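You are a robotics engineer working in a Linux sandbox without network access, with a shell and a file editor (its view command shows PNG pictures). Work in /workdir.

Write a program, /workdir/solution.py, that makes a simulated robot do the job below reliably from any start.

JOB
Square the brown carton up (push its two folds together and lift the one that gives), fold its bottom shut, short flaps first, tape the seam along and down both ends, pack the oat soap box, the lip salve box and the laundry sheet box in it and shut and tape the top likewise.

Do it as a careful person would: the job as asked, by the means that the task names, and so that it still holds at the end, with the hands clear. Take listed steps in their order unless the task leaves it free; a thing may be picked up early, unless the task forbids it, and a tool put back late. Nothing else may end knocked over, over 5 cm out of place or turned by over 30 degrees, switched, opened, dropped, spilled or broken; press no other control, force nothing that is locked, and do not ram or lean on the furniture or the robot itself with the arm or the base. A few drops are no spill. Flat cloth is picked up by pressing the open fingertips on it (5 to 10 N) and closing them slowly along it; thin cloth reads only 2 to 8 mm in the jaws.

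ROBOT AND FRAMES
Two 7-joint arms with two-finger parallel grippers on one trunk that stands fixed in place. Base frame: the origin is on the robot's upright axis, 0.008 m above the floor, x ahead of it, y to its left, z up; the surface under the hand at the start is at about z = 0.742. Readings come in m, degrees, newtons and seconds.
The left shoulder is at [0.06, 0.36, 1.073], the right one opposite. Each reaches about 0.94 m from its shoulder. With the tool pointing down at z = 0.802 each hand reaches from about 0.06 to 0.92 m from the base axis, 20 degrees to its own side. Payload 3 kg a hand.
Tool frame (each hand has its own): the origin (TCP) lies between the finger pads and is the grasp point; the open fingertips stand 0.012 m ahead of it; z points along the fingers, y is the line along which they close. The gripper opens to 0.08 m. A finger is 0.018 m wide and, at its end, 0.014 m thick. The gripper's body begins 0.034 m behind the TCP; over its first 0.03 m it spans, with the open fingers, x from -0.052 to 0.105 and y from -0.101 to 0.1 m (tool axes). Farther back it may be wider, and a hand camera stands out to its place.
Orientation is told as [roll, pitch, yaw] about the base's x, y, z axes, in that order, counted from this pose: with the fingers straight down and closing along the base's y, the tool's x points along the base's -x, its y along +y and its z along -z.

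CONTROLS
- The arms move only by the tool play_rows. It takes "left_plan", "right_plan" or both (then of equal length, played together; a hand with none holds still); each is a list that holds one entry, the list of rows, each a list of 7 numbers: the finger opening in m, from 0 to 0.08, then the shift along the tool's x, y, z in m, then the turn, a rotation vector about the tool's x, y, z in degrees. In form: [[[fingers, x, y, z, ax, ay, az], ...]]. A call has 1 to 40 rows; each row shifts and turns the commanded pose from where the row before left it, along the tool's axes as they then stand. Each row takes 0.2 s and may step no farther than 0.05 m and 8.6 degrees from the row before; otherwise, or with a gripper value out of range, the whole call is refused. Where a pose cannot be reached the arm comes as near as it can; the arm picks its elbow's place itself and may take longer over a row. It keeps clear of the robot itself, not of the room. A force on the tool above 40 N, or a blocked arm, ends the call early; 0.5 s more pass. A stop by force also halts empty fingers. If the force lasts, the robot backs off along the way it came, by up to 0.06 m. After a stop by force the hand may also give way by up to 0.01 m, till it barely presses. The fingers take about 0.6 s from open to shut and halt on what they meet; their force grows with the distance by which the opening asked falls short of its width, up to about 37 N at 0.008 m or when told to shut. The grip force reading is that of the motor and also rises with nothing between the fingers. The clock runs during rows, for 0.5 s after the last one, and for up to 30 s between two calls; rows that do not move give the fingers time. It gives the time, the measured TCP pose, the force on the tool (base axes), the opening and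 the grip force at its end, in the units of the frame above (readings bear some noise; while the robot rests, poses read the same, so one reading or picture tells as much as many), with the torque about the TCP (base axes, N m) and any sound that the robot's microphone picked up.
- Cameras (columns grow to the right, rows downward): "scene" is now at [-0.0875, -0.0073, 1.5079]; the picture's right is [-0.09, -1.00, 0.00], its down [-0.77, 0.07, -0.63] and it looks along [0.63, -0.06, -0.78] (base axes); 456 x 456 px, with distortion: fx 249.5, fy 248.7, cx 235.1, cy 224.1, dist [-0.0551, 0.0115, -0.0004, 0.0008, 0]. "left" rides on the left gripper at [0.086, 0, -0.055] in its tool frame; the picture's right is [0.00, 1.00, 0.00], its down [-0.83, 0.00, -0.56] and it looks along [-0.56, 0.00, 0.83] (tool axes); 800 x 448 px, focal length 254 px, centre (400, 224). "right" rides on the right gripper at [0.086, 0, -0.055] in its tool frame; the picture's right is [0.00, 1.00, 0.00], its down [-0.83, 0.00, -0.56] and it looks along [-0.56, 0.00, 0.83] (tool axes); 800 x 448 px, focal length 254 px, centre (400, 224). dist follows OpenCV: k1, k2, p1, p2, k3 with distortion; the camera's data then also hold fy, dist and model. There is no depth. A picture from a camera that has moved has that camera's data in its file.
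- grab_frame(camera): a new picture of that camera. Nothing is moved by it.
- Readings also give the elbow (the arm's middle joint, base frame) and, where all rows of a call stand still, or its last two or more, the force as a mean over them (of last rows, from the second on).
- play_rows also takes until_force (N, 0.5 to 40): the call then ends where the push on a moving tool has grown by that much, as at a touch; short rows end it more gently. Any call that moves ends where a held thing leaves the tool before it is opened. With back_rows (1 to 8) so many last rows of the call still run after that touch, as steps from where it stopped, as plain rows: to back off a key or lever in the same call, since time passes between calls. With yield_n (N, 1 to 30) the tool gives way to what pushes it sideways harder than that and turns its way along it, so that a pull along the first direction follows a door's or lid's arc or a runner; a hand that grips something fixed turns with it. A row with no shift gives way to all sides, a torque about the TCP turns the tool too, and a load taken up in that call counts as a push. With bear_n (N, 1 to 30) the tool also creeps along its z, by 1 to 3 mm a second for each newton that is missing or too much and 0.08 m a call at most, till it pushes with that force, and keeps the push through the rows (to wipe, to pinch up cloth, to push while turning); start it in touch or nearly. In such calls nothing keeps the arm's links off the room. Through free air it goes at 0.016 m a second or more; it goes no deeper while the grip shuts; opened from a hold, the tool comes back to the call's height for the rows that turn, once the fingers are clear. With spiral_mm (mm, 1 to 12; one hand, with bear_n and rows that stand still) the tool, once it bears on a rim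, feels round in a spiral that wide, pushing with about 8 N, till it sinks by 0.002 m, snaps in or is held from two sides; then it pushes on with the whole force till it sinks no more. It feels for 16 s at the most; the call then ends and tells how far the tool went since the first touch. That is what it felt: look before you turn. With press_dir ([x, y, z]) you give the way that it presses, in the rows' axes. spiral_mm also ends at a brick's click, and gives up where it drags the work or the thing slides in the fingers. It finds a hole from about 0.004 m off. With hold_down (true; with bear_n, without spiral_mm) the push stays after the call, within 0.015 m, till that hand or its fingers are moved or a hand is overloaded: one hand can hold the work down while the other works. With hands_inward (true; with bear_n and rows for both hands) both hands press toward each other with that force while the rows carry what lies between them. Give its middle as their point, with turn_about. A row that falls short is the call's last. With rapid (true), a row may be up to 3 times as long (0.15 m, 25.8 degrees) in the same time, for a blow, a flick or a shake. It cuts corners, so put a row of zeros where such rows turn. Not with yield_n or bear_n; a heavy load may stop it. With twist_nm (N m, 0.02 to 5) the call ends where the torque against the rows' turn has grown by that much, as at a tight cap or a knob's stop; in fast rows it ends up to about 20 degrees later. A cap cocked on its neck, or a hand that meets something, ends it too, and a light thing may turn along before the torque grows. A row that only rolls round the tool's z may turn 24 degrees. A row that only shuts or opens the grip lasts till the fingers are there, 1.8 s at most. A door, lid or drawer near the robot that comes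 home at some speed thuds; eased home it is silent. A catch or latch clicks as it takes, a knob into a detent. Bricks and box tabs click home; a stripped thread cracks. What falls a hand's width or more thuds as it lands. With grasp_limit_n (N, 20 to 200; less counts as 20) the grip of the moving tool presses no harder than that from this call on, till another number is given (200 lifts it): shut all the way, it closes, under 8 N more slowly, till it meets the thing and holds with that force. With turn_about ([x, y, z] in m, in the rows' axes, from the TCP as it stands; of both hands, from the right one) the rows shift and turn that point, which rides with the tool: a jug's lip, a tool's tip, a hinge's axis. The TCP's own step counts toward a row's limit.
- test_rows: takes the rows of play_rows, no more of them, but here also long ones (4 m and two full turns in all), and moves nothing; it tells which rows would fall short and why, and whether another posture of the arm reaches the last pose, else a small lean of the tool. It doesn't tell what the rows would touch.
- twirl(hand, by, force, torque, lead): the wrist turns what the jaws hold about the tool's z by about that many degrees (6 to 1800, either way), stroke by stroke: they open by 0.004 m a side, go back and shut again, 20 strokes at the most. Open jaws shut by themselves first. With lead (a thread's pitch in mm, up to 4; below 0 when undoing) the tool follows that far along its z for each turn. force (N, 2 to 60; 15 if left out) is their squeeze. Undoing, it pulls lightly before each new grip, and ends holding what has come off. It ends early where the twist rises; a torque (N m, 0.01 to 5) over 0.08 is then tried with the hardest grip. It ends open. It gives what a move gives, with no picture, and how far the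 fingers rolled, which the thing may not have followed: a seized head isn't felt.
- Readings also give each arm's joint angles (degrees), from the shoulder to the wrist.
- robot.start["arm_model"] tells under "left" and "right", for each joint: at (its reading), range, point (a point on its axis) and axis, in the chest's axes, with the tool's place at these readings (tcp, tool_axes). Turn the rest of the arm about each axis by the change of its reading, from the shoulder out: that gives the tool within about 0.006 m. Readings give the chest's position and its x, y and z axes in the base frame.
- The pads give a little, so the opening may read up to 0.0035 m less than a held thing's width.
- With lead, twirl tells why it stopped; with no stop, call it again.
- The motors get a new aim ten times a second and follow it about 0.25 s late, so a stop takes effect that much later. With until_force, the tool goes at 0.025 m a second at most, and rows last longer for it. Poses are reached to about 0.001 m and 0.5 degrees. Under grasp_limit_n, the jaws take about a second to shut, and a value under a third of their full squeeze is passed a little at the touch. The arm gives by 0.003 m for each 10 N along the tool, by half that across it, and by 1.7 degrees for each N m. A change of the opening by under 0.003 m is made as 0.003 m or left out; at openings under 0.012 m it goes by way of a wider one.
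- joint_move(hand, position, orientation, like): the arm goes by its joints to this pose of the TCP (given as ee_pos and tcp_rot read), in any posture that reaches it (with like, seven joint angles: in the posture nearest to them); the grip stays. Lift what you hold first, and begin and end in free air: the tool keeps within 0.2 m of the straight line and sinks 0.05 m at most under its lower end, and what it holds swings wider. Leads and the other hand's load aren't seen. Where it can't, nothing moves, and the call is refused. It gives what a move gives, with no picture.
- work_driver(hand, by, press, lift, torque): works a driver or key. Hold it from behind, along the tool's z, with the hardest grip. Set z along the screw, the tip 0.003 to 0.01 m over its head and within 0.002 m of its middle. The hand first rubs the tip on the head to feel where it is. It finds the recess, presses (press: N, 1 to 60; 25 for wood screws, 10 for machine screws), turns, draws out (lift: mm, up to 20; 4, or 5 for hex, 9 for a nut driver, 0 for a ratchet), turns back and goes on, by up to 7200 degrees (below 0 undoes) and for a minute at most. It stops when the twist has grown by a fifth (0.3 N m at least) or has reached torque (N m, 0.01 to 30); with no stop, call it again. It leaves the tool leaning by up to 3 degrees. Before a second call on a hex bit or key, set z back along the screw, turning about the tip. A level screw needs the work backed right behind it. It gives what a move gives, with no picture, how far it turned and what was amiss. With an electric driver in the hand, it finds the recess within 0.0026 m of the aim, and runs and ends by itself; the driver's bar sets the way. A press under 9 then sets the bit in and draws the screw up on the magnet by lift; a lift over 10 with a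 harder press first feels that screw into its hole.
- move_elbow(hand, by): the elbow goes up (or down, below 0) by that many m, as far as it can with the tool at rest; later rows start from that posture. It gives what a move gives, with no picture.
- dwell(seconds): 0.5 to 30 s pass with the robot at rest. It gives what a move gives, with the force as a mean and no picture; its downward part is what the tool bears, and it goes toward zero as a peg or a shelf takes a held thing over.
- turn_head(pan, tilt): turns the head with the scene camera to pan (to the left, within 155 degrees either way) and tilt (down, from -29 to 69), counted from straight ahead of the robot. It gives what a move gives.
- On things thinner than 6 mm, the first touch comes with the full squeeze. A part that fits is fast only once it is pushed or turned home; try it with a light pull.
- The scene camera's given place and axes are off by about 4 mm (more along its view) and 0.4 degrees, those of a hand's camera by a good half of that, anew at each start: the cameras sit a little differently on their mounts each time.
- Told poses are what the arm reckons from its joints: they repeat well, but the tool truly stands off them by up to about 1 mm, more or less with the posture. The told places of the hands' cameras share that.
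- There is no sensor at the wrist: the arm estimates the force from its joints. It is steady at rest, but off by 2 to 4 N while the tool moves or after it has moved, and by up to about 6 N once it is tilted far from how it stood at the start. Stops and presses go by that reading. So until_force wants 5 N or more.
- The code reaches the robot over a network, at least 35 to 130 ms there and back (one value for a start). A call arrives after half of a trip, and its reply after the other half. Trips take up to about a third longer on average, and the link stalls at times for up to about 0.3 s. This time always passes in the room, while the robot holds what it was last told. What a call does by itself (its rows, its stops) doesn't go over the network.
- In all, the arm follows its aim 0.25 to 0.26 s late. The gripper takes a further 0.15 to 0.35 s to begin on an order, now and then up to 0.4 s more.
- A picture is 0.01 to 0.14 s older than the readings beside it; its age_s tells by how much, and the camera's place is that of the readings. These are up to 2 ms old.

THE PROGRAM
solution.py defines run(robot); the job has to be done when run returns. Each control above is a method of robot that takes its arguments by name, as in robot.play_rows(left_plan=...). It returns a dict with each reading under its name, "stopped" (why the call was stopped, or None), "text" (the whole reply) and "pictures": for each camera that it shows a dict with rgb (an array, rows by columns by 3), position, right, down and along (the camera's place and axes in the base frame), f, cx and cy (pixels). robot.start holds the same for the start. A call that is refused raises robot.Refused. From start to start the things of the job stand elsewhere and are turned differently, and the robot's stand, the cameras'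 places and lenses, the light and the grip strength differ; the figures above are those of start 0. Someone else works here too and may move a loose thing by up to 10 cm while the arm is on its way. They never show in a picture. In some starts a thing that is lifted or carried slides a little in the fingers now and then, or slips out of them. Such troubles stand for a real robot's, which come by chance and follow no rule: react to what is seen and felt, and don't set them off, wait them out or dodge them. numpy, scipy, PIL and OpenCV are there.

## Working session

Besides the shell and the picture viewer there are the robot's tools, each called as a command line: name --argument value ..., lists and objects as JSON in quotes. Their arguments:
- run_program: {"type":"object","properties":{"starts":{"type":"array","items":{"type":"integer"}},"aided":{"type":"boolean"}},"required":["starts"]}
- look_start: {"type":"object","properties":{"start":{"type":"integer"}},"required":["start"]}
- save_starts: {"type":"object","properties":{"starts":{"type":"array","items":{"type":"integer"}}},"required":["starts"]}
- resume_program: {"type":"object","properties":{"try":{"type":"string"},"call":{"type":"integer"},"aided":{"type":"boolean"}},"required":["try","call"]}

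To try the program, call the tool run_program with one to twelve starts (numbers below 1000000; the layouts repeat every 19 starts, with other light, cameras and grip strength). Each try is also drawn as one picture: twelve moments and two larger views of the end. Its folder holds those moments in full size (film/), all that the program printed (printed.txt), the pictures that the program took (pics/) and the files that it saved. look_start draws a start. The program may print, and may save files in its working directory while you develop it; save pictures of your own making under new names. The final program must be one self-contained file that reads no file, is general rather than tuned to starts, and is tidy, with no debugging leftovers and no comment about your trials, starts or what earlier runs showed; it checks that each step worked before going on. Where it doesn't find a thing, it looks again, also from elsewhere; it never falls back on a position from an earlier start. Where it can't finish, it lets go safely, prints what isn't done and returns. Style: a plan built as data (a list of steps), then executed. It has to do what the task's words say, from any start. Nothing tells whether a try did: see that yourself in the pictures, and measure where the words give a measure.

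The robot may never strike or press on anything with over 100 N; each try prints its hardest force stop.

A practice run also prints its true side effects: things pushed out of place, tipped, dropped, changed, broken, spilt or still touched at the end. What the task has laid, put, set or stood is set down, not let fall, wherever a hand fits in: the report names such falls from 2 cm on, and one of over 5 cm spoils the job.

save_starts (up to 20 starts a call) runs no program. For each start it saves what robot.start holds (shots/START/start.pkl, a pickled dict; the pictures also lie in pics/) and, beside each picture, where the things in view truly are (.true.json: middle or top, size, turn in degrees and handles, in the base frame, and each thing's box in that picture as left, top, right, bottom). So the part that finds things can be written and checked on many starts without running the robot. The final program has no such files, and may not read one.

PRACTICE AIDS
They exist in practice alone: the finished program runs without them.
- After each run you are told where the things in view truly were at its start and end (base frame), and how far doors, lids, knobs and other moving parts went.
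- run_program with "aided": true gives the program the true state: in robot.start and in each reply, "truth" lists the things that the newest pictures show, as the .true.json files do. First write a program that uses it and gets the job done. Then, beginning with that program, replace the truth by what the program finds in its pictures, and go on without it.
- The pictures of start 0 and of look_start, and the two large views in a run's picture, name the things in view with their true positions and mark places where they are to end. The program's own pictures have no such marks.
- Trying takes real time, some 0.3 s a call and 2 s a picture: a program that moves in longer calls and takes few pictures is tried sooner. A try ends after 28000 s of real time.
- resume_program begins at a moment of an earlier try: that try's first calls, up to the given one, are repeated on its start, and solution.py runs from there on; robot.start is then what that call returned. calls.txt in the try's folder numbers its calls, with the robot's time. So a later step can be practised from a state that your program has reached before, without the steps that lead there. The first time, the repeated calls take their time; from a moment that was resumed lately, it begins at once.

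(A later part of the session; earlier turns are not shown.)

```bash
cd /workdir && cat src/f_steps.py | head -420
```

```text
# ---------------------------------------------------------------- the steps

VIEW_SIDE = {"left": 120, "right": 280}
TAB_STATIONS = (0.013, 0.030, 0.046)  # below the lid: there the roller presses the tape onto the end walls
SEAM_STATIONS = np.linspace(END, -END, 12)[1:]


class Job:
    """What is known of the work, and the steps that do it."""

    def __init__(self, robot):
        self.arms = Arms(robot)
        self.eyes = Eyes(self.arms)
        self.table = SWEET_SPOT[2]
        self.carton = self.gun = self.gun_home = self.tray = self.edge = None
        self.boxes = {}
        self.views = {}
        self.pile = CARD
        self.carrying = ()

    # -- getting about and looking

    def room(self):
        shapes = [thing.shape() for thing in (self.tray, self.gun, *self.boxes.values())]
        return Room(self.arms.model, self.edge, [*shapes, self.gun.nose()])

    def rest_pose(self, hand):
        return Pose(np.array([0.44, 0.27 if hand == "left" else -0.5, self.table + 0.36]), FINGERS_DOWN, 0.08)

    def travel(self, goals):
        tall = self.carton is None or self.carton.stance == "inverted"
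        self.arms.travel(goals, self.table + (0.33 if tall else 0.27))

    def rest(self, *hands):
        self.travel({hand: self.rest_pose(hand) for hand in hands or HANDS})
        for hand in hands or HANDS:
            self.arms.straighten(hand)

    def viewpoint(self, hand, target, swing, rise):
        height = self.table + 0.39 + 0.7 * (target[2] - self.table) + rise
        poses = [view_pose(target, VIEW_SIDE[hand] + swing - back, distance, height)
                 for distance in np.arange(0.2, 0.5, 0.05) for back in ((0, -20) if hand == "left" else (0, 20, 40))]
        return choose(poses, lambda pose: [self.arms.model[hand].margin([pose])])

    def look(self, name, find, target, hands=HANDS):
        """Lifts the hands to look at `target`, from one side after another, till `find` succeeds."""
        for swing, rise in ((0, 0), (-35, 0.05), (30, -0.03)):
            self.travel({hand: self.viewpoint(hand, target, swing, rise) for hand in hands})
            for hand in hands:
                self.arms.straighten(hand)
            views = self.eyes.views(*hands)
            self.views.update(zip(hands, views))
            if found := find(views):
                return found
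        raise Trouble(f"the {name} is not to be seen")

    def look_at_carton(self, **expected):
        carton = self.carton = replace(self.carton, **expected)
        self.carton = self.look("carton", lambda views: find_carton(views, carton, 0.25), carton.middle_point())
        return self.carton

    def approach_carton(self, poses):
        """Goes to the poses before a touch, and makes sure that nobody has moved the carton meanwhile."""
        carton = self.carton
        self.travel(poses)
        seen = find_carton(self.eyes.views(*poses), carton, 0)
        if not (seen and seen.near(carton)):
            if not self.look_at_carton().near(carton):
                raise Trouble("the carton has been moved")
            self.travel(poses)

    def hover(self, name, hand, thing, find, grip_pose):
        """Brings a hand over a thing, and follows that till it is seen where it was expected."""
        for _ in range(5):
            self.travel({hand: grip_pose(thing).moved(0.1 * UP).opened(0.08)})
            seen = find(self.eyes.views(hand), thing, 0.16)
            if seen and seen.near(thing):
                return seen
            thing = seen or self.look(name, lambda views: find(views, thing, 0.45), thing.foot, (hand,))
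        raise Trouble(f"the {name} does not stay in its place")

    def let_go(self):
        """Sets down what is being carried, and takes both hands out of the way."""
        arms = self.arms
        with suppress(Trouble):
            if self.carrying:
                arms.shift({hand: -0.3 * UP for hand in self.carrying}, step=0.005, until_force=8)
        self.carrying = ()
        for move in (lambda: arms.move({hand: arms.pose(hand).opened(min(0.08, arms.opening(hand) + 0.015)) for hand in HANDS}),
                     lambda: arms.move({hand: arms.aim[hand].backed(0.03) for hand in HANDS}, step=0.01),
                     lambda: self.rest("right"), lambda: self.rest("left"), self.rest):
            with suppress(Trouble):
                move()

    def recover(self):
        self.let_go()
        if self.tray:
            self.look_at_carton()

    # -- finding the things

    def seek(self, name, find, target, hands=HANDS):
        """Tries the last pictures first."""
        return find([self.views[hand] for hand in hands]) or self.look(name, find, target, hands)

    def find_work(self):
        self.rest()
        self.views = dict(zip(HANDS, self.eyes.views(*HANDS)))
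        flat = Carton(SWEET_SPOT, 0.0, "lying", FLAT)
        carton = self.carton = self.seek("carton", lambda views: find_carton(views, flat, 0.45, 0.02), SWEET_SPOT)
        self.table = carton.foot[2]

    def find_neighbours(self):
        carton = self.carton
        self.edge = self.seek("table's edge", lambda views: find_table_edge(views, carton), carton.point(ahead=-0.15))
        gun = Gun(carton.point(0.42), carton.heading)
        self.gun = self.seek("tape gun", lambda views: find_gun(views, gun, 0.5), gun.foot, ("right",))
        for name, make in BOXES.items():
            box = Box(carton.foot + [0, 0.33, TRAY_FLOOR], 0.0, *make)
            self.boxes[name] = self.seek(name, lambda views: find_box(views, box, 0.35), box.foot, ("left",))
        feet = np.array([box.foot for box in self.boxes.values()])
        self.tray = Box(feet.mean(0) - TRAY_FLOOR * UP, azimuth(feet[-1] - feet[0]), TRAY_SIZE)

    def feel_table(self):
        """Takes the table's height from a touch on the flat carton."""
        arms, carton = self.arms, self.carton
        self.approach_carton({"right": drag_pose(carton, -0.1)})
        arms.move({"right": drag_pose(carton, -0.018)}, step=0.02)
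        for _ in range(3):
            touched = arms.move({"right": drag_pose(carton, 0.012)}, step=0.0015, until_force=8)
            height = arms.pose("right").place[2] - 0.012 - FLAT_TOP
            if touched and abs(height - self.table) < 0.008:
                self.table, self.carton = height, replace(carton, foot=np.append(carton.foot[:2], height))
                return
        raise Trouble("the table is not felt where it was seen")

    # -- opening the carton

    def make_room(self):
        arms = self.arms
        for _ in range(3):
            way = plan_drag(self.room(), self.carton)
            if not way:
                break
            if norm(arms.aim["right"].place - drag_pose(self.carton, 0).place) > 0.02:
                self.approach_carton({"left": self.rest_pose("left"), "right": drag_pose(self.carton, -0.03)})
            arms.move({"right": drag_pose(self.carton, 0.005)}, step=0.003)
            arms.move({"right": [drag_pose(place, 0.005) for place in way]}, step=0.008, angle=3)
            if self.look_at_carton(foot=way[-1].foot, heading=way[-1].heading).near(way[-1]):
                break

    def square_up(self):
        arms, carton = self.arms, self.look_at_carton()
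        first = min(carton.corner, 80)
        beside = fold_poses(carton, first, -0.01)
        self.approach_carton({hand: beside[hand].moved(0.05 * UP) for hand in HANDS})
        arms.move(beside, step=0.006)
        arms.move(together([fold_poses(carton, corner, np.interp(corner, [6, 20, 35], [0.011, 0.005, 0.003]))
                            for corner in sweep(first, 85, 2)]), step=0.004, jolts=3)
        left = arms.aim["left"]
        arms.move({"left": [left.moved(-0.01 * carton.right), left.moved(0.06 * UP - 0.02 * carton.right),
                            left.moved(0.22 * UP - 0.15 * carton.right)]}, step=0.02)
        arms.move({"right": [fold_poses(carton, corner, np.interp(corner, [100, 125], [0.002, 0]))["right"]
                             for corner in sweep(88, 133, 3)]})
        arms.wait(10)  # held past square, the creases give and it springs back no farther than square
        arms.move({"right": [fold_poses(carton, corner, np.interp(corner, [80, 100], [-0.004, 0]))["right"]
                             for corner in sweep(130, 72, 3)]})
        arms.shift({"right": 0.02 * carton.right + 0.02 * UP})
        if abs(self.look_at_carton(corner=88).corner - 90) > 15:
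            raise Trouble("the carton does not stay square")

    def stand_up(self):
        arms, carton = self.arms, self.carton
        spot = plan_spot(self.room(), carton)
        grip, *path = stand_up_path(carton, spot)
        self.approach_carton({"left": grip.backed(0.05).opened(0.05), "right": self.rest_pose("right")})
        arms.move({"left": grip.opened(0.05)}, step=0.015)
        arms.grip("left", 0.0)
        if not arms.holds("left", CARD):
            raise Trouble("the flap is not between the fingers")
        self.carrying = ("left",)
        arms.move({"left": path}, step=0.015)
        self.carrying = ()
        arms.grip("left", 0.04)
        self.look_at_carton(stance="inverted", foot=spot.foot, heading=spot.heading)

    def place_for(self, *chores):
        """Slides the carton between the hands to where there is room and reach for what comes next."""
        arms = self.arms
        for _ in range(2):
            carton = self.carton
            slide = plan_slide(self.room(), carton, chores)
            if not slide:
                break
            way = slide_way(carton, *slide, 4)
            self.approach_carton(slide_poses(carton, -0.022))
            arms.move(together([slide_poses(place, 0.001) for place in way]), step=0.006)
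            arms.move(slide_poses(way[-1], -0.022), step=0.006)
            if self.look_at_carton(foot=way[-1].foot, heading=way[-1].heading).near(way[-1]):
                break

    def turn_over(self):
        arms, carton = self.arms, self.carton
        last = 0.078
        first = carton.lid - last
        self.approach_carton(roll_poses(carton, first, -0.02, 0))
        arms.move(roll_poses(carton, first, 0.007, 0), step=0.004)
        self.carrying = HANDS
        arms.move(together([roll_poses(carton, 0.18, 0.007, roll) for roll in sweep(0, 180, 6)]), step=0.01)
        arms.move(roll_poses(carton, last + 0.012, 0.007, 180), step=0.01)
        arms.move(roll_poses(carton, last, 0.007, 180), step=0.004)
        self.carrying = ()
        arms.move(roll_poses(carton, last, -0.02, 180), step=0.004)
        self.look_at_carton(stance="upright", flaps=(0, 0, 0, 0))

    # -- the flaps

    def fold_short_flaps(self):
        """Bends them well past shut, so that they stay level by themselves: else the long ones jam on them."""
        arms, bends = self.arms, np.array([151.0, 151.0])
        for _ in range(3):
            carton = self.carton
            first = np.maximum(0, np.array(carton.flaps[:2]) - 15)
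            self.approach_carton(short_flap_poses(carton, first, 0.02))
            arms.move(together([short_flap_poses(carton, angles) for angles in np.linspace(first, bends, 21)]), step=0.008)
            arms.wait(15)
            arms.move(together([short_flap_poses(carton, angles) for angles in np.linspace(bends, 70, 9)]), step=0.01)
            rest = np.array(self.look_at_carton(flaps=(88, 88, *carton.flaps[2:]), corner=90).flaps[:2])
            if rest.min() > 84:
                return
            bends = np.clip(bends + (90 - rest) * 0.8, 130, 160)
        raise Trouble("the short flaps do not stay down")

    def fold_long_flaps(self):
        arms, carton = self.arms, self.carton
        first = min(carton.flaps[2:]) - 25
        self.approach_carton(long_flap_poses(carton, first, 0.1))
        arms.move(together([long_flap_poses(carton, angle, np.interp(angle, [-50, 0, 45, 90], [0.06, 0.055, 0.055, 0.045]))
                            for angle in sweep(first, 95, 6)]), step=0.008)
        arms.wait(5)
        arms.move(together([long_flap_poses(carton, angle, 0.045) for angle in sweep(95, 40, 10)]), step=0.01)
        if min(self.look_at_carton(flaps=(*carton.flaps[:2], 48, 48)).flaps[2:]) < 30:
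            raise Trouble("the long flaps spring open")

    def spread_long_flaps(self):
        arms, carton = self.arms, self.carton
        self.approach_carton(long_flap_poses(carton, 14, 0.11, -1))
        arms.move(together([long_flap_poses(carton, angle, 0.056, -1) for angle in sweep(14, -105, 6)]), step=0.008)
        arms.wait(5)
        arms.move(together([long_flap_poses(carton, angle, 0.056, -1) for angle in sweep(-105, -35, 10)]), step=0.01)
        if max(self.look_at_carton(flaps=(0, 0, -60, -60)).flaps[2:]) > -40:
            raise Trouble("the long flaps spring back over the opening")

    # -- packing

    def pack(self, name):
        arms, hand = self.arms, "left"
        wide = self.boxes[name].size[1] + 0.016

        def easiest_grip(box, height=0.07):
            return choose([box_pose(box, side) for side in sorted((-1, 1), key=lambda side: side * box.ahead[0])],
                          lambda pose: [arms.model[hand].margin([pose, pose.moved(height * UP)])])

        self.rest("right")
        box = self.boxes[name] = self.hover(name, hand, self.boxes[name], find_box, easiest_grip)
        grip = easiest_grip(box)
        arms.move({hand: [grip.moved(0.03 * UP).opened(wide), grip.opened(wide)]}, step=0.01)
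        arms.grip(hand, 0.0, grasp_limit_n=20)
        if not arms.holds(hand, box.size[1]):
            raise Trouble(f"the {name} is not between the fingers")
        self.carrying = (hand,)
        packed = replace(box, foot=self.carton.point(up=self.pile), heading=self.carton.heading)
        goal = easiest_grip(packed, 0.2 - self.pile)
        self.travel({hand: goal.moved((0.17 - self.pile) * UP)})
        arms.move({hand: goal.moved(0.02 * UP)}, step=0.012)
        arms.move({hand: goal.moved(-0.002 * UP)}, step=0.003, until_force=7)
        self.carrying = ()
        arms.grip(hand, wide)
        arms.move({hand: goal.moved((0.17 - self.pile) * UP).opened(wide)}, step=0.02)
        self.look_at_carton()
        if not find_box(self.views.values(), packed, 0.05):
            raise Trouble(f"the {name} is not in the carton")
        self.pile += box.size[2]
        del self.boxes[name]

    # -- taping

    def tape(self):
        arms, carton = self.arms, self.carton
        self.approach_carton({"left": straddle_pose(carton, -0.08), "right": self.rest_pose("right")})
        arms.move({"left": straddle_pose(carton, 0.010)}, step=0.006)
        self.take_gun()
        try:
            missed = self.lay_tape()
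        finally:
            self.put_gun_back()
        self.look_at_carton(flaps=(90, 90, 90, 90))
        if taped_share(self.views.values(), self.carton) < 0.8 or missed:
            raise Trouble("the tape does not hold all along")

    def take_gun(self):
        arms = self.arms
        self.gun = self.hover("tape gun", "right", self.gun, find_gun, gun_grip_pose)
        grip = gun_grip_pose(self.gun)
        arms.move({"right": [grip.moved(0.04 * UP).opened(0.06), grip.opened(0.06)]}, step=0.01)
        arms.grip("right", 0.0)
        if not arms.holds("right", HANDLE_WIDTH):
            raise Trouble("the tape gun is not between the fingers")
        arms.shift({"right": 0.1 * UP}, step=0.02)

    def press_tape(self, stations, normal, depth, deepest):
        """Rolls along one face, pressing on till tape is heard to come off the roll; tells the stations missed."""
        arms, carton = self.arms, self.carton
        out, up = normal
        way, at_ease = out * carton.right + up * UP, arms.force("right")
        arms.heard.clear()
        for done, (along, height, pitch) in enumerate(stations):
            while True:
                rise = ROLLER_RADIUS - depth
                arms.move({"right": roller_pose(carton, along + out * rise, height + up * rise, pitch)}, step=0.005)
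                if arms.heard.count("rip") > done or depth > deepest or (arms.force("right") - at_ease) @ way > 11:
                    break
                depth += 0.002
        return max(0, len(stations) - arms.heard.count("rip")), depth

    def lay_tape(self):
        """Up the far end, along the seam and down the near end, where tipping the gun cuts the tape."""
        arms, carton = self.arms, self.carton
        seam = [(along, 0, np.interp(along, [-END, 0.04], [45, 80])) for along in SEAM_STATIONS]
        arms.travel({"right": roller_pose(carton, END + 0.03, -TAB_STATIONS[-1], 80)}, self.table + 0.36)
        arms.move({"left": straddle_pose(carton, 0.010), "right": roller_pose(carton, END + 0.02, -TAB_STATIONS[-1], 80)})
        far, depth = self.press_tape([(END, -down, 80) for down in TAB_STATIONS[::-1]], (1, 0), 0.005, 0.02)
        arms.move({"right": [roller_pose(carton, END + (ROLLER_RADIUS - depth + 0.004) * cos(angle),
                                         (ROLLER_RADIUS - 0.002) * sin(angle), 80) for angle in sweep(0, 90, 30)]}, step=0.005)
        first, depth = self.press_tape(seam[:3], (0, 1), 0.005, 0.012)
        self.change_hold()
        rest, depth = self.press_tape(seam[3:], (0, 1), depth, 0.012)
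        arms.move({"left": steady_pose(carton, 0.010, PAD_LEAN)}, angle=4)
        arms.move({"right": [roller_pose(carton, -END - out, height, pitch) for out, height, pitch in
                             ((0.010, 0.008, 40), (0.018, 0.002, 35), (0.019, -0.014, 30))]}, step=0.005)
        near, depth = self.press_tape([(-END, -max(down, 0.016), 30) for down in TAB_STATIONS], (-1, 0), 0.001, 0.016)
        arms.heard.clear()
        for pitch in range(42, 60, 4):
            arms.move({"right": roller_pose(carton, -END - ROLLER_RADIUS + depth - 0.003, -TAB_STATIONS[-1], pitch)}, step=0.01)
            if "snap" in arms.heard:
                break
        arms.shift({"right": -0.05 * carton.right}, step=0.01)
        return far + first + rest + near + ("snap" not in arms.heard)

    def change_hold(self):
        """Takes the left hand off the seam, round to the side."""
        arms, carton = self.arms, self.carton
        arms.move({"left": straddle_pose(carton, -0.04)}, step=0.01)
        arms.shift({"left": 0.16 * carton.ahead})
        arms.travel({"left": steady_pose(carton, -0.04, 28).moved(0.1 * carton.ahead)}, 0)
        arms.move({"left": [steady_pose(carton, -0.02, 28), steady_pose(carton, 0.008, 28)]}, step=0.01)

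    def put_gun_back(self):
        arms = self.arms
        grip = gun_grip_pose(self.gun)
        arms.shift({"right": -0.2 * self.carton.ahead + 0.05 * UP}, step=0.02)
        arms.shift({"left": 0.05 * UP}, step=0.01)
        arms.travel({"right": grip.moved(0.03 * UP)}, self.table + 0.36)
        arms.move({"right": grip}, step=0.004)
        arms.grip("right", 0.06)


# ---------------------------------------------------------------- the plan

def shut(side):
    return [(f"fold the {side}'s short flaps", Job.fold_short_flaps),
            (f"fold the {side}'s long flaps", Job.fold_long_flaps),
            (f"turn the {side}'s seam toward the taping arm", Job.place_for, taping),
            (f"tape the {side}'s seam along and down both ends", Job.tape)]


PLAN = [("find the flat carton", Job.find_work),
        ("feel how high the table is", Job.feel_table),
        ("find the table's edge, the tape gun and the boxes", Job.find_neighbours),
        ("draw the flat carton clear of its neighbours", Job.make_room),
        ("square the carton up", Job.square_up),
        ("stand the carton bottom up", Job.stand_up),
        ("place the carton for folding", Job.place_for, folding),
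        *shut("bottom"),
        ("place the carton for turning over", Job.place_for, rolling),
        ("turn the carton over", Job.turn_over),
        ("place the carton for packing", Job.place_for, filling, folding),
        ("spread the top's long flaps", Job.spread_long_flaps),
        *[(f"pack the {name}", Job.pack, name) for name in BOXES],
        *shut("top"),
        ("take the hands away", Job.rest)]


def run(robot):
    job = Job(robot)
    for index, (name, step, *arguments) in enumerate(PLAN):
        for attempt in range(3):
            try:
                if attempt:
                    job.recover()
                step(job, *arguments)
                break
            except (Trouble, robot.Refused) as trouble:
                print(f"Could not {name}: {trouble}")
        else:
            job.let_go()
            print("Not done:", "; ".join(entry[0] for entry in PLAN[index:]))
            return
```

```bash
cd /workdir && cat src/d_eyes.py src/e_plan.py
```

```text
# ---------------------------------------------------------------- seeing

class Pads(NamedTuple):
    """The dark pads of a hand's fingertips."""
    hand: Pose
    colour = DARK

    def shape(self):
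        place, axes, opening = self.hand
        parts = ((0.0045, 0.001, (0.009, 0.004, 0.007)), (-0.0003, 0.0015, (0.0058, 0.001, 0.0065)))
        return np.array([[place + axes @ [0.0008, sign * (opening / 2 + out), ahead], *(axes * half).T]
                         for sign in (-1, 1) for out, ahead, half in parts])

    paint = shape

    def varied(self, change):
        return Pads(self.hand.moved(change))


def silhouette(outlines, size, band):
    """Masks of the area that these sets of pixels span, and of a band round it."""
    inside = np.zeros(size, np.uint8)
    for corners in (outlines * 16).astype(np.int32):
        cv2.fillConvexPoly(inside, cv2.convexHull(corners), 1, shift=4)
    return inside, cv2.dilate(inside, np.ones((2 * band + 1,) * 2, np.uint8)) - inside


class View:
    """A picture with its camera's data; what the hands hide is left out."""

    def __init__(self, picture, hands):
        self.place = np.array(picture["position"])
        self.axes = np.array([picture["right"], picture["down"], picture["along"]])
        self.focal = np.array([picture["f"], picture.get("fy", picture["f"])])
        self.centre = np.array([picture["cx"], picture["cy"]]) - 0.5
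        self.lens = picture.get("dist", np.zeros(5))
        rgb = cv2.GaussianBlur(picture["rgb"].astype(np.float32), (0, 0), 0.8)
        self.hsv = cv2.cvtColor(rgb / 255, cv2.COLOR_RGB2HSV)
        red, green, blue = np.log(rgb + 15).transpose(2, 0, 1)
        self.tones = np.dstack([(red + green + blue) / 3, 2.5 * (red - green), 2.5 * (green - blue)])
        self.clear = np.ones(rgb.shape[:2], np.uint8)
        for corners in CORNERS @ hands:
            if self.depth(corners).min() > 0.02:
                cv2.fillConvexPoly(self.clear, cv2.convexHull(self.project(corners).astype(np.int32)), 0)
        self.clear = cv2.erode(self.clear, np.ones((21, 21), np.uint8), borderValue=0)
        self.matches = {}

    def depth(self, points):
        return (points - self.place) @ self.axes[2]

    def project(self, points):
        local = (points - self.place) @ self.axes.T
        flat = np.clip(local[..., :2] / np.maximum(local[..., 2:], 0.01), -6, 6)
        radius = np.minimum((flat ** 2).sum(-1, keepdims=True), 3)
        return self.centre + self.focal * flat * (1 + radius * (self.lens[0] + radius * self.lens[1]))

    @staticmethod
    def sample(image, pixels):
        """Values of an image at a two-dimensional array of pixels."""
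        return cv2.remap(image, pixels.astype(np.float32), None, cv2.INTER_LINEAR)

    def shows(self, points):
        return (self.depth(points) > 0.03) & (self.sample(self.clear, self.project(points)) > 0)

    def match(self, colour):
        """How well each pixel has this colour, from 0 to 1."""
        if colour not in self.matches:
            hue, saturation, value = self.hsv.transpose(2, 0, 1)
            self.matches[colour] = (np.interp(wrap(hue, np.mean(colour.hue)), colour.hue, [0, 1, 1, 0])
                                    * np.interp(saturation, colour.saturation, [0, 1, 1, 0])
                                    * np.interp(value, colour.value, [0, 1, 1, 0])).astype(np.float32)
        return self.matches[colour]

    def tally(self, shape, colour):
        """Of the shape's silhouette and of a band round it: how much has the colour, how much is in view."""
        pixels = self.project(CORNERS @ shape) / 2
        low, high = pixels.min((0, 1)), pixels.max((0, 1))
        band = int(np.clip(0.06 * norm(high - low), 2, 10))
        left, top = np.maximum(low.astype(int) - band, 0)
        right, bottom = np.maximum(high.astype(int) + band + 2, 0)
        window = np.s_[2 * top:2 * bottom:2, 2 * left:2 * right:2]
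        clear, match = self.clear[window], self.match(colour)[window]
        if not clear.size or self.depth(shape[:, 0]).max() < 0.03:
            return np.zeros((2, 2))
        masks = [mask & clear > 0 for mask in silhouette(pixels - (left, top), clear.shape, band)]
        return np.array([(match[mask].sum(), mask.sum()) for mask in masks])

    def edges(self, shape):
        """The points of the blocks' outlines that are in view: index, weights, pixel, and the normal there."""
        spacing = min(0.012, norm(shape[:, 1:]).max() / 6)
        index, weights, axis = edge_points(shape, spacing)
        points, along = points_of(shape, index, weights), shape[index, axis]
        facing = np.sign(np.einsum("nkd,nd->nk", shape[index, 1:], self.place - points) * weights[:, 1:])
        facing[np.arange(len(axis)), axis - 1] = 0
        keep = (facing.sum(1) == 0) & (norm(along) > spacing / 3)
        index, weights, points, along = index[keep], weights[keep], points[keep], unit(along[keep])
        (ends, half), (eye, _) = within(shape, points), within(shape, self.place[None])
        limits = np.array([(sign * (half + 0.001) - eye) / (ends - eye + 1e-12) for sign in (-1, 1)])
        enter, leave = limits.min(0).max(-1), limits.max(0).min(-1)
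        hidden = (enter < np.minimum(leave, 1)) & (leave > 0) & (np.arange(len(shape))[:, None] != index)
        pixels = self.project(points)
        normals = unit(self.project(points + 0.001 * along) - pixels)[:, ::-1] * [1, -1]
        keep = ~hidden.any(0) & self.shows(points[None])[0]
        return index[keep], weights[keep], pixels[keep], normals[keep]

    def steps(self, pixels, normals, reach):
        """Strength of the picture's edges at whole pixels along each normal, out to `reach` either way."""
        if not len(pixels):
            return np.zeros((0, 2 * reach + 1))
        line = pixels[:, None] + np.arange(-reach - 1, reach + 2)[:, None] * normals[:, None]
        aside = normals[:, None, ::-1] * [1, -1]
        tones = sum(self.sample(self.tones, line + offset * aside) for offset in (-2, 0, 2)) / 3
        return norm(tones[:, 2:] - tones[:, :-2])


def contrast(views, thing):
    """How much more of its colour lies within the thing's silhouette than round it."""
    paint = thing.paint()
    (inside, area), (around, band) = sum(view.tally(paint, thing.colour) for view in views)
    return inside / (area + 5) - around / (band + 1)


def climb(views, thing, steps):
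    """Shifts the thing by ever smaller steps to where its silhouette fits best."""
    best = contrast(views, thing)
    for scale in (1, 0.4, 0.15):
        moves = [sign * scale * move for move in np.diag(steps) if move.any() for sign in (-1, 1)]
        for _ in range(8):
            before = best
            for move in moves:
                other = thing.varied(move)
                score = contrast(views, other)
                if score > best:
                    thing, best = other, score
            if best < before + 0.002:
                break
    return thing


def edge_support(views, thing):
    """For each point of the outline that is in view, how clearly the pictures show an edge there."""
    shape = thing.shape()
    steps = np.vstack([view.steps(*view.edges(shape)[2:], 4) for view in views])
    peak = steps[:, 3:6].max(1)
    return np.clip(peak / 0.15, 0, 1) * (peak / (steps.max(1) + 1e-6)) ** 2


def refine(views, thing, spread, reaches=(7, 5, 3, 3)):
    """Fits the outline to the pictures' edges; `spread` tells how unsure each figure of the thing is."""
    freedoms = np.array([move for move in np.diag(spread) if move.any()])
    first, change = thing, np.zeros(len(freedoms))
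    for reach in reaches:
        shape, nudged = thing.shape(), [thing.varied(0.01 * move).shape() for move in freedoms]
        offsets = np.arange(-reach, reach + 1)
        slopes, misses, trusts = [], [], []
        for view in views:
            index, weights, pixels, normals = view.edges(shape)
            steps = view.steps(pixels, normals, reach + 1)
            crests = (steps[:, 1:-1] >= steps[:, :-2]) & (steps[:, 1:-1] > steps[:, 2:])
            best = np.argmax(steps[:, 1:-1] * crests * np.exp(-(offsets / reach) ** 2), 1)
            rows = np.arange(len(best))
            before, peak, after = (steps[rows, best + k] for k in range(3))
            misses.append(offsets[best] + np.clip((after - before) / (4 * peak - 2 * (after + before) + 1e-6), -1, 1))
            trusts.append(np.clip(peak / 0.3, 0, 1) ** 2 * crests[rows, best])
            slopes.append([100 * ((view.project(points_of(other, index, weights)) - pixels) * normals).sum(1)
                           for other in nudged])
        slope, trust = np.hstack(slopes), np.hstack(trusts)
        miss = np.hstack(misses) + change @ slope
        for _ in range(5):
            weighted = slope * trust / (1 + (3 * (miss - change @ slope) / reach) ** 2)
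            change = np.linalg.solve(weighted @ slope.T + 4 * np.eye(len(change)), weighted @ miss)
        thing = first.varied(change @ freedoms)
    return thing


def quality(views, thing):
    """Above 1 where the pictures bear the thing out."""
    support = edge_support(views, thing)
    return min(contrast(views, thing) / 0.28, support.sum() / (len(support) + 2) / 0.66)


def search(views, guesses, fit):
    """Fits the likeliest guesses; gives the best fit, or None where even that is poor."""
    likeliest = sorted(guesses, key=lambda guess: -contrast(views, guess))[:4]
    fits = [thing for thing in map(fit, likeliest) if quality(views, thing) > 1]
    return max(fits, default=None, key=lambda thing: contrast(views, thing) + edge_support(views, thing).mean())


def scatter(views, thing, patch, reach, turns):
    """Guesses within reach: where, on a map of the thing's colour, its `patch` fits at one of these turns."""
    cell, corners = 0.004, CORNERS @ patch - thing.foot
    ticks = np.arange(-reach, reach, cell)
    feet = thing.foot + np.stack(np.meshgrid(ticks, ticks, [0]), -1)[:, :, 0]
    grid = feet + corners[..., 2].mean() * UP
    seen = [view.shows(grid) for view in views]
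    colours = sum(view.sample(view.match(thing.colour), view.project(grid)) * shown for view, shown in zip(views, seen))
    colours = (colours / np.maximum(sum(seen), 1)).astype(np.float32)
    half, fits = int(norm(corners).max() / cell) + 5, []
    for angle in turns:
        inside, around = silhouette((corners @ turn(UP, angle).T)[..., :2] / cell + half, (2 * half + 1,) * 2, 3)
        fits.append(cv2.filter2D(colours, -1, inside / inside.sum() - around / around.sum()))
    fit, angles = np.max(fits, 0), np.array(turns)[np.argmax(fits, 0)]
    peaks = (fit == ndimage.maximum_filter(fit, 5)) & (fit > 0.05)
    return [replace(thing, foot=feet[peaks][i], heading=thing.heading + angles[peaks][i])
            for i in np.argsort(-fit[peaks])[:12]]


def find_carton(views, carton, reach, height=0.0):
    """Looks within `reach` of the given carton; `height` tells how unsure the table's height is."""
    corner = 2 if carton.stance != "lying" else 15 * (carton.corner > FLAT)
    in_view = (2, 3) if max(carton.flaps[2:]) > 20 else (2, 3, 0, 1)  # folded, the long flaps hide the short ones
    loose = [i for i in in_view if carton.flaps[i] not in (0, 90) and reach]

    def fit(guess):
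        guess = climb(views, guess, [0.015, 0.015, 0, 6, 7 * (corner > 5), 0, 0, 0, 0])
        guess = refine(views, guess, [0.01, 0.01, height, 4, corner, 0, 0, 0, 0])
        for i in loose:
            tries = [guess.varied(np.eye(9)[5 + i] * (angle - guess.flaps[i]))
                     for angle in (sweep(1, 121, 2) if i < 2 else sweep(-91, 89, 2))]
            guess = max(tries, key=lambda other: (edge_support(views, other) - 0.55).sum()
                        - 0.1 * abs(other.flaps[i] - carton.flaps[i]))
        return refine(views, guess, [0.005, 0.005, height, 2, corner, *(4 * (i in loose) for i in range(4))], (4, 3))

    found = search(views, [carton], fit)
    if found or not reach:
        return found
    return search(views, scatter(views, carton, carton.bulk(), reach, range(-84, 90, 12)), fit)


def find_gun(views, gun, reach):
    def fit(guess):
        return refine(views, climb(views, guess, [0.008, 0.008, 0, 5]), [0.01, 0.01, 0, 4])

    gun = search(views, [gun, *scatter(views, gun, gun.paint(), reach, range(-180, 180, 8))], fit)
    handle_seen = gun and any(view.shows(gun.shape()[:1, :1]) for view in views)
    return gun if handle_seen and contrast(views, gun) > 0.6 else None


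def find_box(views, box, reach):
    def fit(guess):
        return refine(views, climb(views, guess, [0.006, 0.006, 0, 8]), [0.01, 0.01, 0, 5], (4, 3, 3))

    return search(views, [box, *scatter(views, box, box.paint(), reach, range(-90, 90, 10))], fit)


def taped_share(views, carton):
    """On how much of the seam, to both sides of it, the colour is richer than the card's."""
    points = np.array([[carton.point(along, across, carton.lid) for along in np.linspace(-0.103, 0.103, 11)]
                       for across in (-0.05, 0.05, -0.008, 0.008)])
    rich = np.array([view.sample(view.hsv, view.project(points))[..., 1] * view.shows(points).all(0) for view in views])
    return ((rich[:, 2:] - rich[:, :2]).max(0) > 0.06).all(0).mean()


def find_table_edge(views, carton):
    """The near edge of the table under the flat carton, with `ahead` pointing onto the table."""
    middle = carton.point(HALF_WIDTH)
    beside = np.array([[middle + 0.2 * side * carton.right + ahead * carton.ahead
                        for side in (-1, 1) for ahead in np.linspace(-0.15, 0.15, 30)]])
    likeness = []
    for view in views:
        pixels = view.project(beside)
        tones = view.sample(view.tones, pixels)[view.sample(view.clear, pixels) > 0]
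        likeness.append(np.exp(-(norm(view.tones - np.median(tones, 0)) / 0.5) ** 2) if len(tones) else 0 * view.clear)
    offsets, edges = np.arange(-0.45, -0.05, 0.004), []
    for heading in range(-30, 31):
        grid = middle + offsets[:, None, None] * level(heading) + np.linspace(-0.4, 0.4, 41)[:, None] * level(heading + 90)
        rise, count = 0, 20
        for view, like in zip(views, likeness):
            like, clear = (view.sample(image, view.project(grid)) for image in (like, view.clear))
            both = clear[4:] & clear[:-4]
            rise, count = rise + ((like[4:] - like[:-4]) * both).sum(1), count + both.sum(1)
        best = np.argmax(rise / count)
        edges.append(((rise / count)[best], Thing(middle + offsets[best + 2] * level(heading), heading)))
    strength, edge = max(edges, key=lambda found: found[0])
    return edge if strength > 0.15 else None


class Eyes:
    """Takes pictures, and learns from the fingertips in them how each hand's camera sits on its mount."""

    def __init__(self, arms):
        self.arms = arms
        self.offsets = {hand: [] for hand in HANDS}

    def views(self, *cameras):
        hands = np.vstack([hand_shape(self.arms.pose(hand)) for hand in HANDS])
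        views = []
        for camera in cameras:
            picture = self.arms.robot.grab_frame(camera=camera)["pictures"][camera]
            views.append(View(picture, hands))
            if camera in HANDS:
                views[-1].place -= self.offset(camera, picture)
        return views

    def offset(self, hand, picture):
        pose, offsets = self.arms.pose(hand), self.offsets[hand]
        if pose.opening > 0.075 and len(offsets) < 5:
            views = [View(picture, np.zeros((0, 4, 3)))]
            pads = refine(views, climb(views, Pads(pose), [0.003] * 3), [0.003] * 3)
            if edge_support(views, pads).mean() > 0.86:
                offsets.append((pads.hand.place - pose.place) @ pose.axes)
        return pose.axes @ np.median(offsets, 0) if offsets else 0.0


# ---------------------------------------------------------------- choosing places and ways

ENOUGH = 15  # a margin, in degrees at the joints or millimetres of room, beyond which more is no better
WORK_DEPTH = 0.4  # the work keeps to this strip along the table's near edge
SWEET_SPOT = np.array([0.61, -0.13, 0.75])  # where the two arms work together most easily


def choose(options, margins, favour=0):
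    """The first option whose least margin is enough, else the best one; `favour` is granted to the very first."""
    queue = [(-ENOUGH, rank, iter(margins(option)), option) for rank, option in enumerate(options)]
    while True:
        bound, rank, rest, option = heappop(queue)
        margin = next(rest, None)
        if margin is None:
            return option
        heappush(queue, (max(bound, -margin - favour * (rank == 0)), rank, rest, option))


class Room:
    """Tells the margins of moves: to the things on the table, to its edge and to the ends of the arms' reach."""

    def __init__(self, models, edge, shapes):
        self.models, self.edge = models, edge
        self.things = np.vstack([*shapes, [[shoulder, *np.diag([0.13, 0.13, 0.3])] for shoulder in SHOULDER.values()]])
        self.points = points_of(self.things, *edge_points(self.things, 0.015)[:2])

    def gap(self, shape):
        corners = (CORNERS @ shape).reshape(-1, 3)
        ways = (within(shape, self.points), within(self.things, corners))
        inside = WORK_DEPTH - (corners - self.edge.foot) @ (self.edge.ahead - 0.45 * UP)
        return 1000 * min(inside.min(), *((np.abs(local) - half).max(-1).min() for local, half in ways))

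    def footing(self, carton, overhang=0.0):
        bulk = carton.bulk()
        behind = ((CORNERS @ bulk - self.edge.foot) @ self.edge.ahead).min()
        return min(self.gap(bulk), 1000 * (behind + overhang)) + 6

    def margins(self, moves):
        """A move is a path for one hand or for both."""
        paths = [(hand, path if isinstance(path, list) else [path]) for move in moves for hand, path in move.items()]
        for hand, path in paths:
            yield min(self.gap(hand_shape(pose)) for pose in path) + 10
        for hand, path in paths:
            yield self.models[hand].margin(path)


def squaring(carton):
    both = [fold_poses(carton, corner, press) for corner, press in ((2, -0.012), (20, 0), (50, 0), (85, 0))]
    return [together(both), {"right": [fold_poses(carton, corner, 0)["right"] for corner in (85, 133)]}]


def standing(carton, spot, stages=None):
    path = stand_up_path(carton, spot)
    return [{"left": [path[0].backed(0.05), *path[1::3], path[-1]][:stages]}]


def folding(carton):
    spread = -80 if carton.stance == "upright" else -25
    return [together([short_flap_poses(carton, (angle, angle)) for angle in (0, 90, 147)]),
            together([long_flap_poses(carton, spread, 0.08), long_flap_poses(carton, 95, 0.045)])]


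def taping(carton):
    stroke = [(END + 0.03, -0.046, 80), (END, 0.012, 80), (0.04, 0.01, 80), (-END, 0.01, 45), (-END - 0.015, -0.046, 30)]
    return [{"right": [roller_pose(carton, *station) for station in stroke], "left": straddle_pose(carton, 0)},
            {"left": [steady_pose(carton, 0, lean) for lean in (28, PAD_LEAN)]}]


def rolling(carton):
    rolls = [roll_poses(carton, 0.18, 0, roll) for roll in sweep(0, 180, 45)]
    return [together([roll_poses(carton, 0.102, -0.02, 0), *rolls,
                      roll_poses(carton, 0.078, 0, 180), roll_poses(carton, 0.078, -0.02, 180)])]


def filling(carton):
    box = Box(carton.foot, carton.heading, (0, 0, 0.03))
    return [together([long_flap_poses(carton, angle, 0.056, -1) for angle in (14, -105)]),
            {"left": [box_pose(box, -1).moved(0.17 * UP), box_pose(box, -1)]}]


def slide_way(carton, before, heading, after, step):
    """Straight, turning and straight again: both at once would let the carton drift between the hands."""
    pivot = carton.point(ahead=before)
    turning = [replace(carton, foot=pivot, heading=angle) for angle in sweep(carton.heading, heading, step)]
    return [carton, *turning, replace(turning[-1], foot=turning[-1].point(ahead=after))]


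def plan_drag(room, carton):
    """The flat carton's way to where it leaves both hands room within their reach; none where it lies well."""
    def margins(way):
        if way:
            yield room.footing(way[0], 0.06) + 8
            yield room.footing(way[1], 0.06)
            yield from room.margins([{"right": [drag_pose(place, 0) for place in (carton, *way)]}])
        squared = replace((carton, *way)[-1], corner=90)
        yield from room.margins(squaring(squared) + standing(squared, squared, 3))

    def placed(right, ahead, angle):
        heading = carton.heading + angle
        return replace(carton, heading=heading, foot=carton.point(HALF_WIDTH + right, ahead) + HALF_WIDTH * level(heading + 90))

    steps = np.arange(-0.15, 0.16, 0.025)
    changes = sorted(product(steps, steps, range(-24, 25, 12)), key=lambda change: norm(np.multiply(change, [1, 1, 0.006])))
    ways = [(placed(0, ahead, angle / 2), placed(right, ahead, angle)) for right, ahead, angle in changes[1:]]
    return choose([(), *ways], margins, favour=4)


def plan_spot(room, carton):
    """Where to stand the squared carton up."""
    def margins(spot):
        yield room.footing(spot) - 10
        yield from room.margins(standing(carton, spot))
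        yield from (max(margin, 8) for margin in room.margins(folding(spot)))  # it can still be slid on

    sideways = (SWEET_SPOT - room.edge.foot) @ room.edge.right + np.arange(-0.18, 0.19, 0.03)
    spots = [Carton(room.edge.point(right, ahead), heading, "inverted")
             for heading, ahead, right in product((70, 60, 80, 50, 90), np.arange(0.14, 0.23, 0.02), sideways)]
    return choose(sorted(spots, key=lambda spot: norm((spot.foot - SWEET_SPOT)[:2])), margins)


def plan_slide(room, carton, chores):
    """The shortest slide to a place that suits the chores; none where its present place does."""
    def margins(slide):
        way = slide_way(carton, *slide, 25) if slide else [carton]
        yield room.footing(way[-1])
        for place in way[1:-1]:
            yield room.footing(place, 0.01) + 6
        moves = [move for chore in chores for move in chore(way[-1])]
        yield from room.margins(moves + [together([slide_poses(place, -0.02) for place in way])] * bool(slide))

    steps = np.arange(-0.16, 0.17, 0.04)
    slides = sorted(product(steps, range(50, 135, 10), steps),
                    key=lambda slide: abs(slide[0]) + abs(slide[2]) + 0.002 * abs(slide[1] - carton.heading))
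    return choose([(), *slides], margins, favour=4)
```

```bash
cd /workdir && cat mk.py sm.py lg.sh; ls; ls dev; nproc; cat dev/harness.py 2>/dev/null | head -100
```

```text
import sys,pickle,base64,glob
# mk.py mode [first last [run]]
mode=sys.argv[1]; first=int(sys.argv[2]) if len(sys.argv)>2 else 0; last=int(sys.argv[3]) if len(sys.argv)>3 else 99
R=lambda f:open('/workdir/'+f).read()
st='';call=0
if first:
    d=glob.glob('/workdir/runs/%s*'%sys.argv[4])[0]; b=open(d+'/state%02d.pkl'%first,'rb').read(); st=base64.b64encode(b).decode(); call=pickle.loads(b)['call']; print('resume',d.split('/')[-1],call)
import os
head='\nRETRY,FIRST,LAST,CALL0,STATE=%s,%d,%d,%d,%r\n'%(os.environ.get('RETRY','0'),first,last,call,st)
if mode=='truth': s=R('src/a_base.py')+R('src/b_arms.py')+R('src/c_things.py')+R('dev/truth_eyes.py')+R('src/f_steps.py')+head+R('dev/dbg.py')+R('dev/run_truth.py')
else:
    s=''.join(open(f).read() for f in sorted(glob.glob('/workdir/src/*.py')))
    if mode=='dev': s+=head+R('dev/dbg.py')+R('dev/run_dev.py')
open('/workdir/solution.py','w').write(s); compile(s,'solution.py','exec')
import sys,glob,re
for a in sys.argv[1:]:
  for d in sorted(glob.glob('/workdir/runs/%s*'%a)):
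    out=[]; st='?'
    try: L=open(d+'/log.txt').read().split('\n')
    except FileNotFoundError: print('==',d[14:],open(d+'/printed.txt').read()[:700]); continue
    for l in L:
        if l.startswith('STEP'): st=l.split()[1]
        elif l.startswith('   SEE'):
            w=l.split(); m=re.search(r'err (\S+)/(\S+)(?: c(\S+) f(\S+))?',l); tag='s%s#%s %s%s'%(st,w[1],w[2],'0' if w[3]=='r0' else '')
            if 'NONE' in l: out.append(tag+' NONE')
            elif m:
                e=max(abs(float(x)) for x in m[1].split(',')[:2]); f=max(abs(float(x)) for x in (m[4] or '0').split(','))
                if e>4 or abs(float(m[2]))>(4 if w[2]=='box' else 1.5) or (w[3]!='r0' and (f>6 or abs(float(m[3] or 0))>4)): out.append(tag+' '+m[0][4:])
        elif l.startswith('   CHOSE'):
            m=re.search(r'm(-?\d+)#\d+ (\d+)s',l)
            if int(m[1])<11 or int(m[2])>8: out.append('s%s chose %s'%(st,m[0]))
        elif l.startswith('   table') and st=='2':
            m=re.search(r'table (\S+) .* true (\S+)',l)
            if m and abs(float(m[1])-float(m[2]))>0.0015: out.append(l.strip())
        elif re.match(r' \d+ t',l):
            F=[float(x) for f in re.findall(r'F (\S+)',l) for x in f.split(',')]; x=re.sub(r'.*q [-0-9,]*| \d+ t\d+','',l).strip(); x=re.sub(r'heard: (rip|snap|, )*$','',x)
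            if 'as was asked' in x: x=''
            if x or (F and max(map(abs,F))>27): out.append('s%s#%s F%.0f %s'%(st,l.split()[0],max(map(abs,F),default=0),x[:110]))
        elif l.startswith(('TROUBLE','END','CRASH','NOTE','PRINT Not')): out.append(l[:200])
    print('==',d[14:],' | '.join(out))
    if any(l.startswith('CRASH') for l in L): print('\n'.join(L[-7:]))
#!/bin/bash
# lg.sh run first last
D=$(ls -d runs/${1}* | tail -1); [ -d runs/$1 ] && D=runs/$1
awk -v a=${2:-0} -v b=${3:-9999} '/^ [0-9]/{c=$1} /^   SEE/{c=$2} c>=a&&c<=b' $D/log.txt | { [ -n "$Q" ] && cat || sed 's/ q [-0-9,]*//g'; } | sed 's/the force on the tool//; s/heard: //; s/^ *//' | cut -c1-200
dev
ed.py
last.sh
lg.sh
m.png
m_r.png
m_scene.png
mk.py
mont.py
pic.sh
pics
runs
shots
show.py
sm.py
sm.sh
solution.py
src
start0
two.sh
cal.py
common.py
db.pkl
dbg.py
draw.py
e1.py
e10.py
e11.py
e12.py
e13.py
e14.py
e15.py
e16.py
e17.py
e18.py
e19.py
e2.py
e20.py
e21.py
e22.py
e23.py
e24.py
e25.py
e26.py
e27.py
e28.py
e29.py
e3.py
e4.py
e5.py
e6.py
e7.py
e8.py
e9.py
kin.py
lay.py
lib0.py
off.py
off2.py
old_steps.py
reach.pkl
run_dev.py
run_truth.py
see.py
st.py
top.py
tr.py
truth_eyes.py
tweak.py
vis.py
x1.py
2
```

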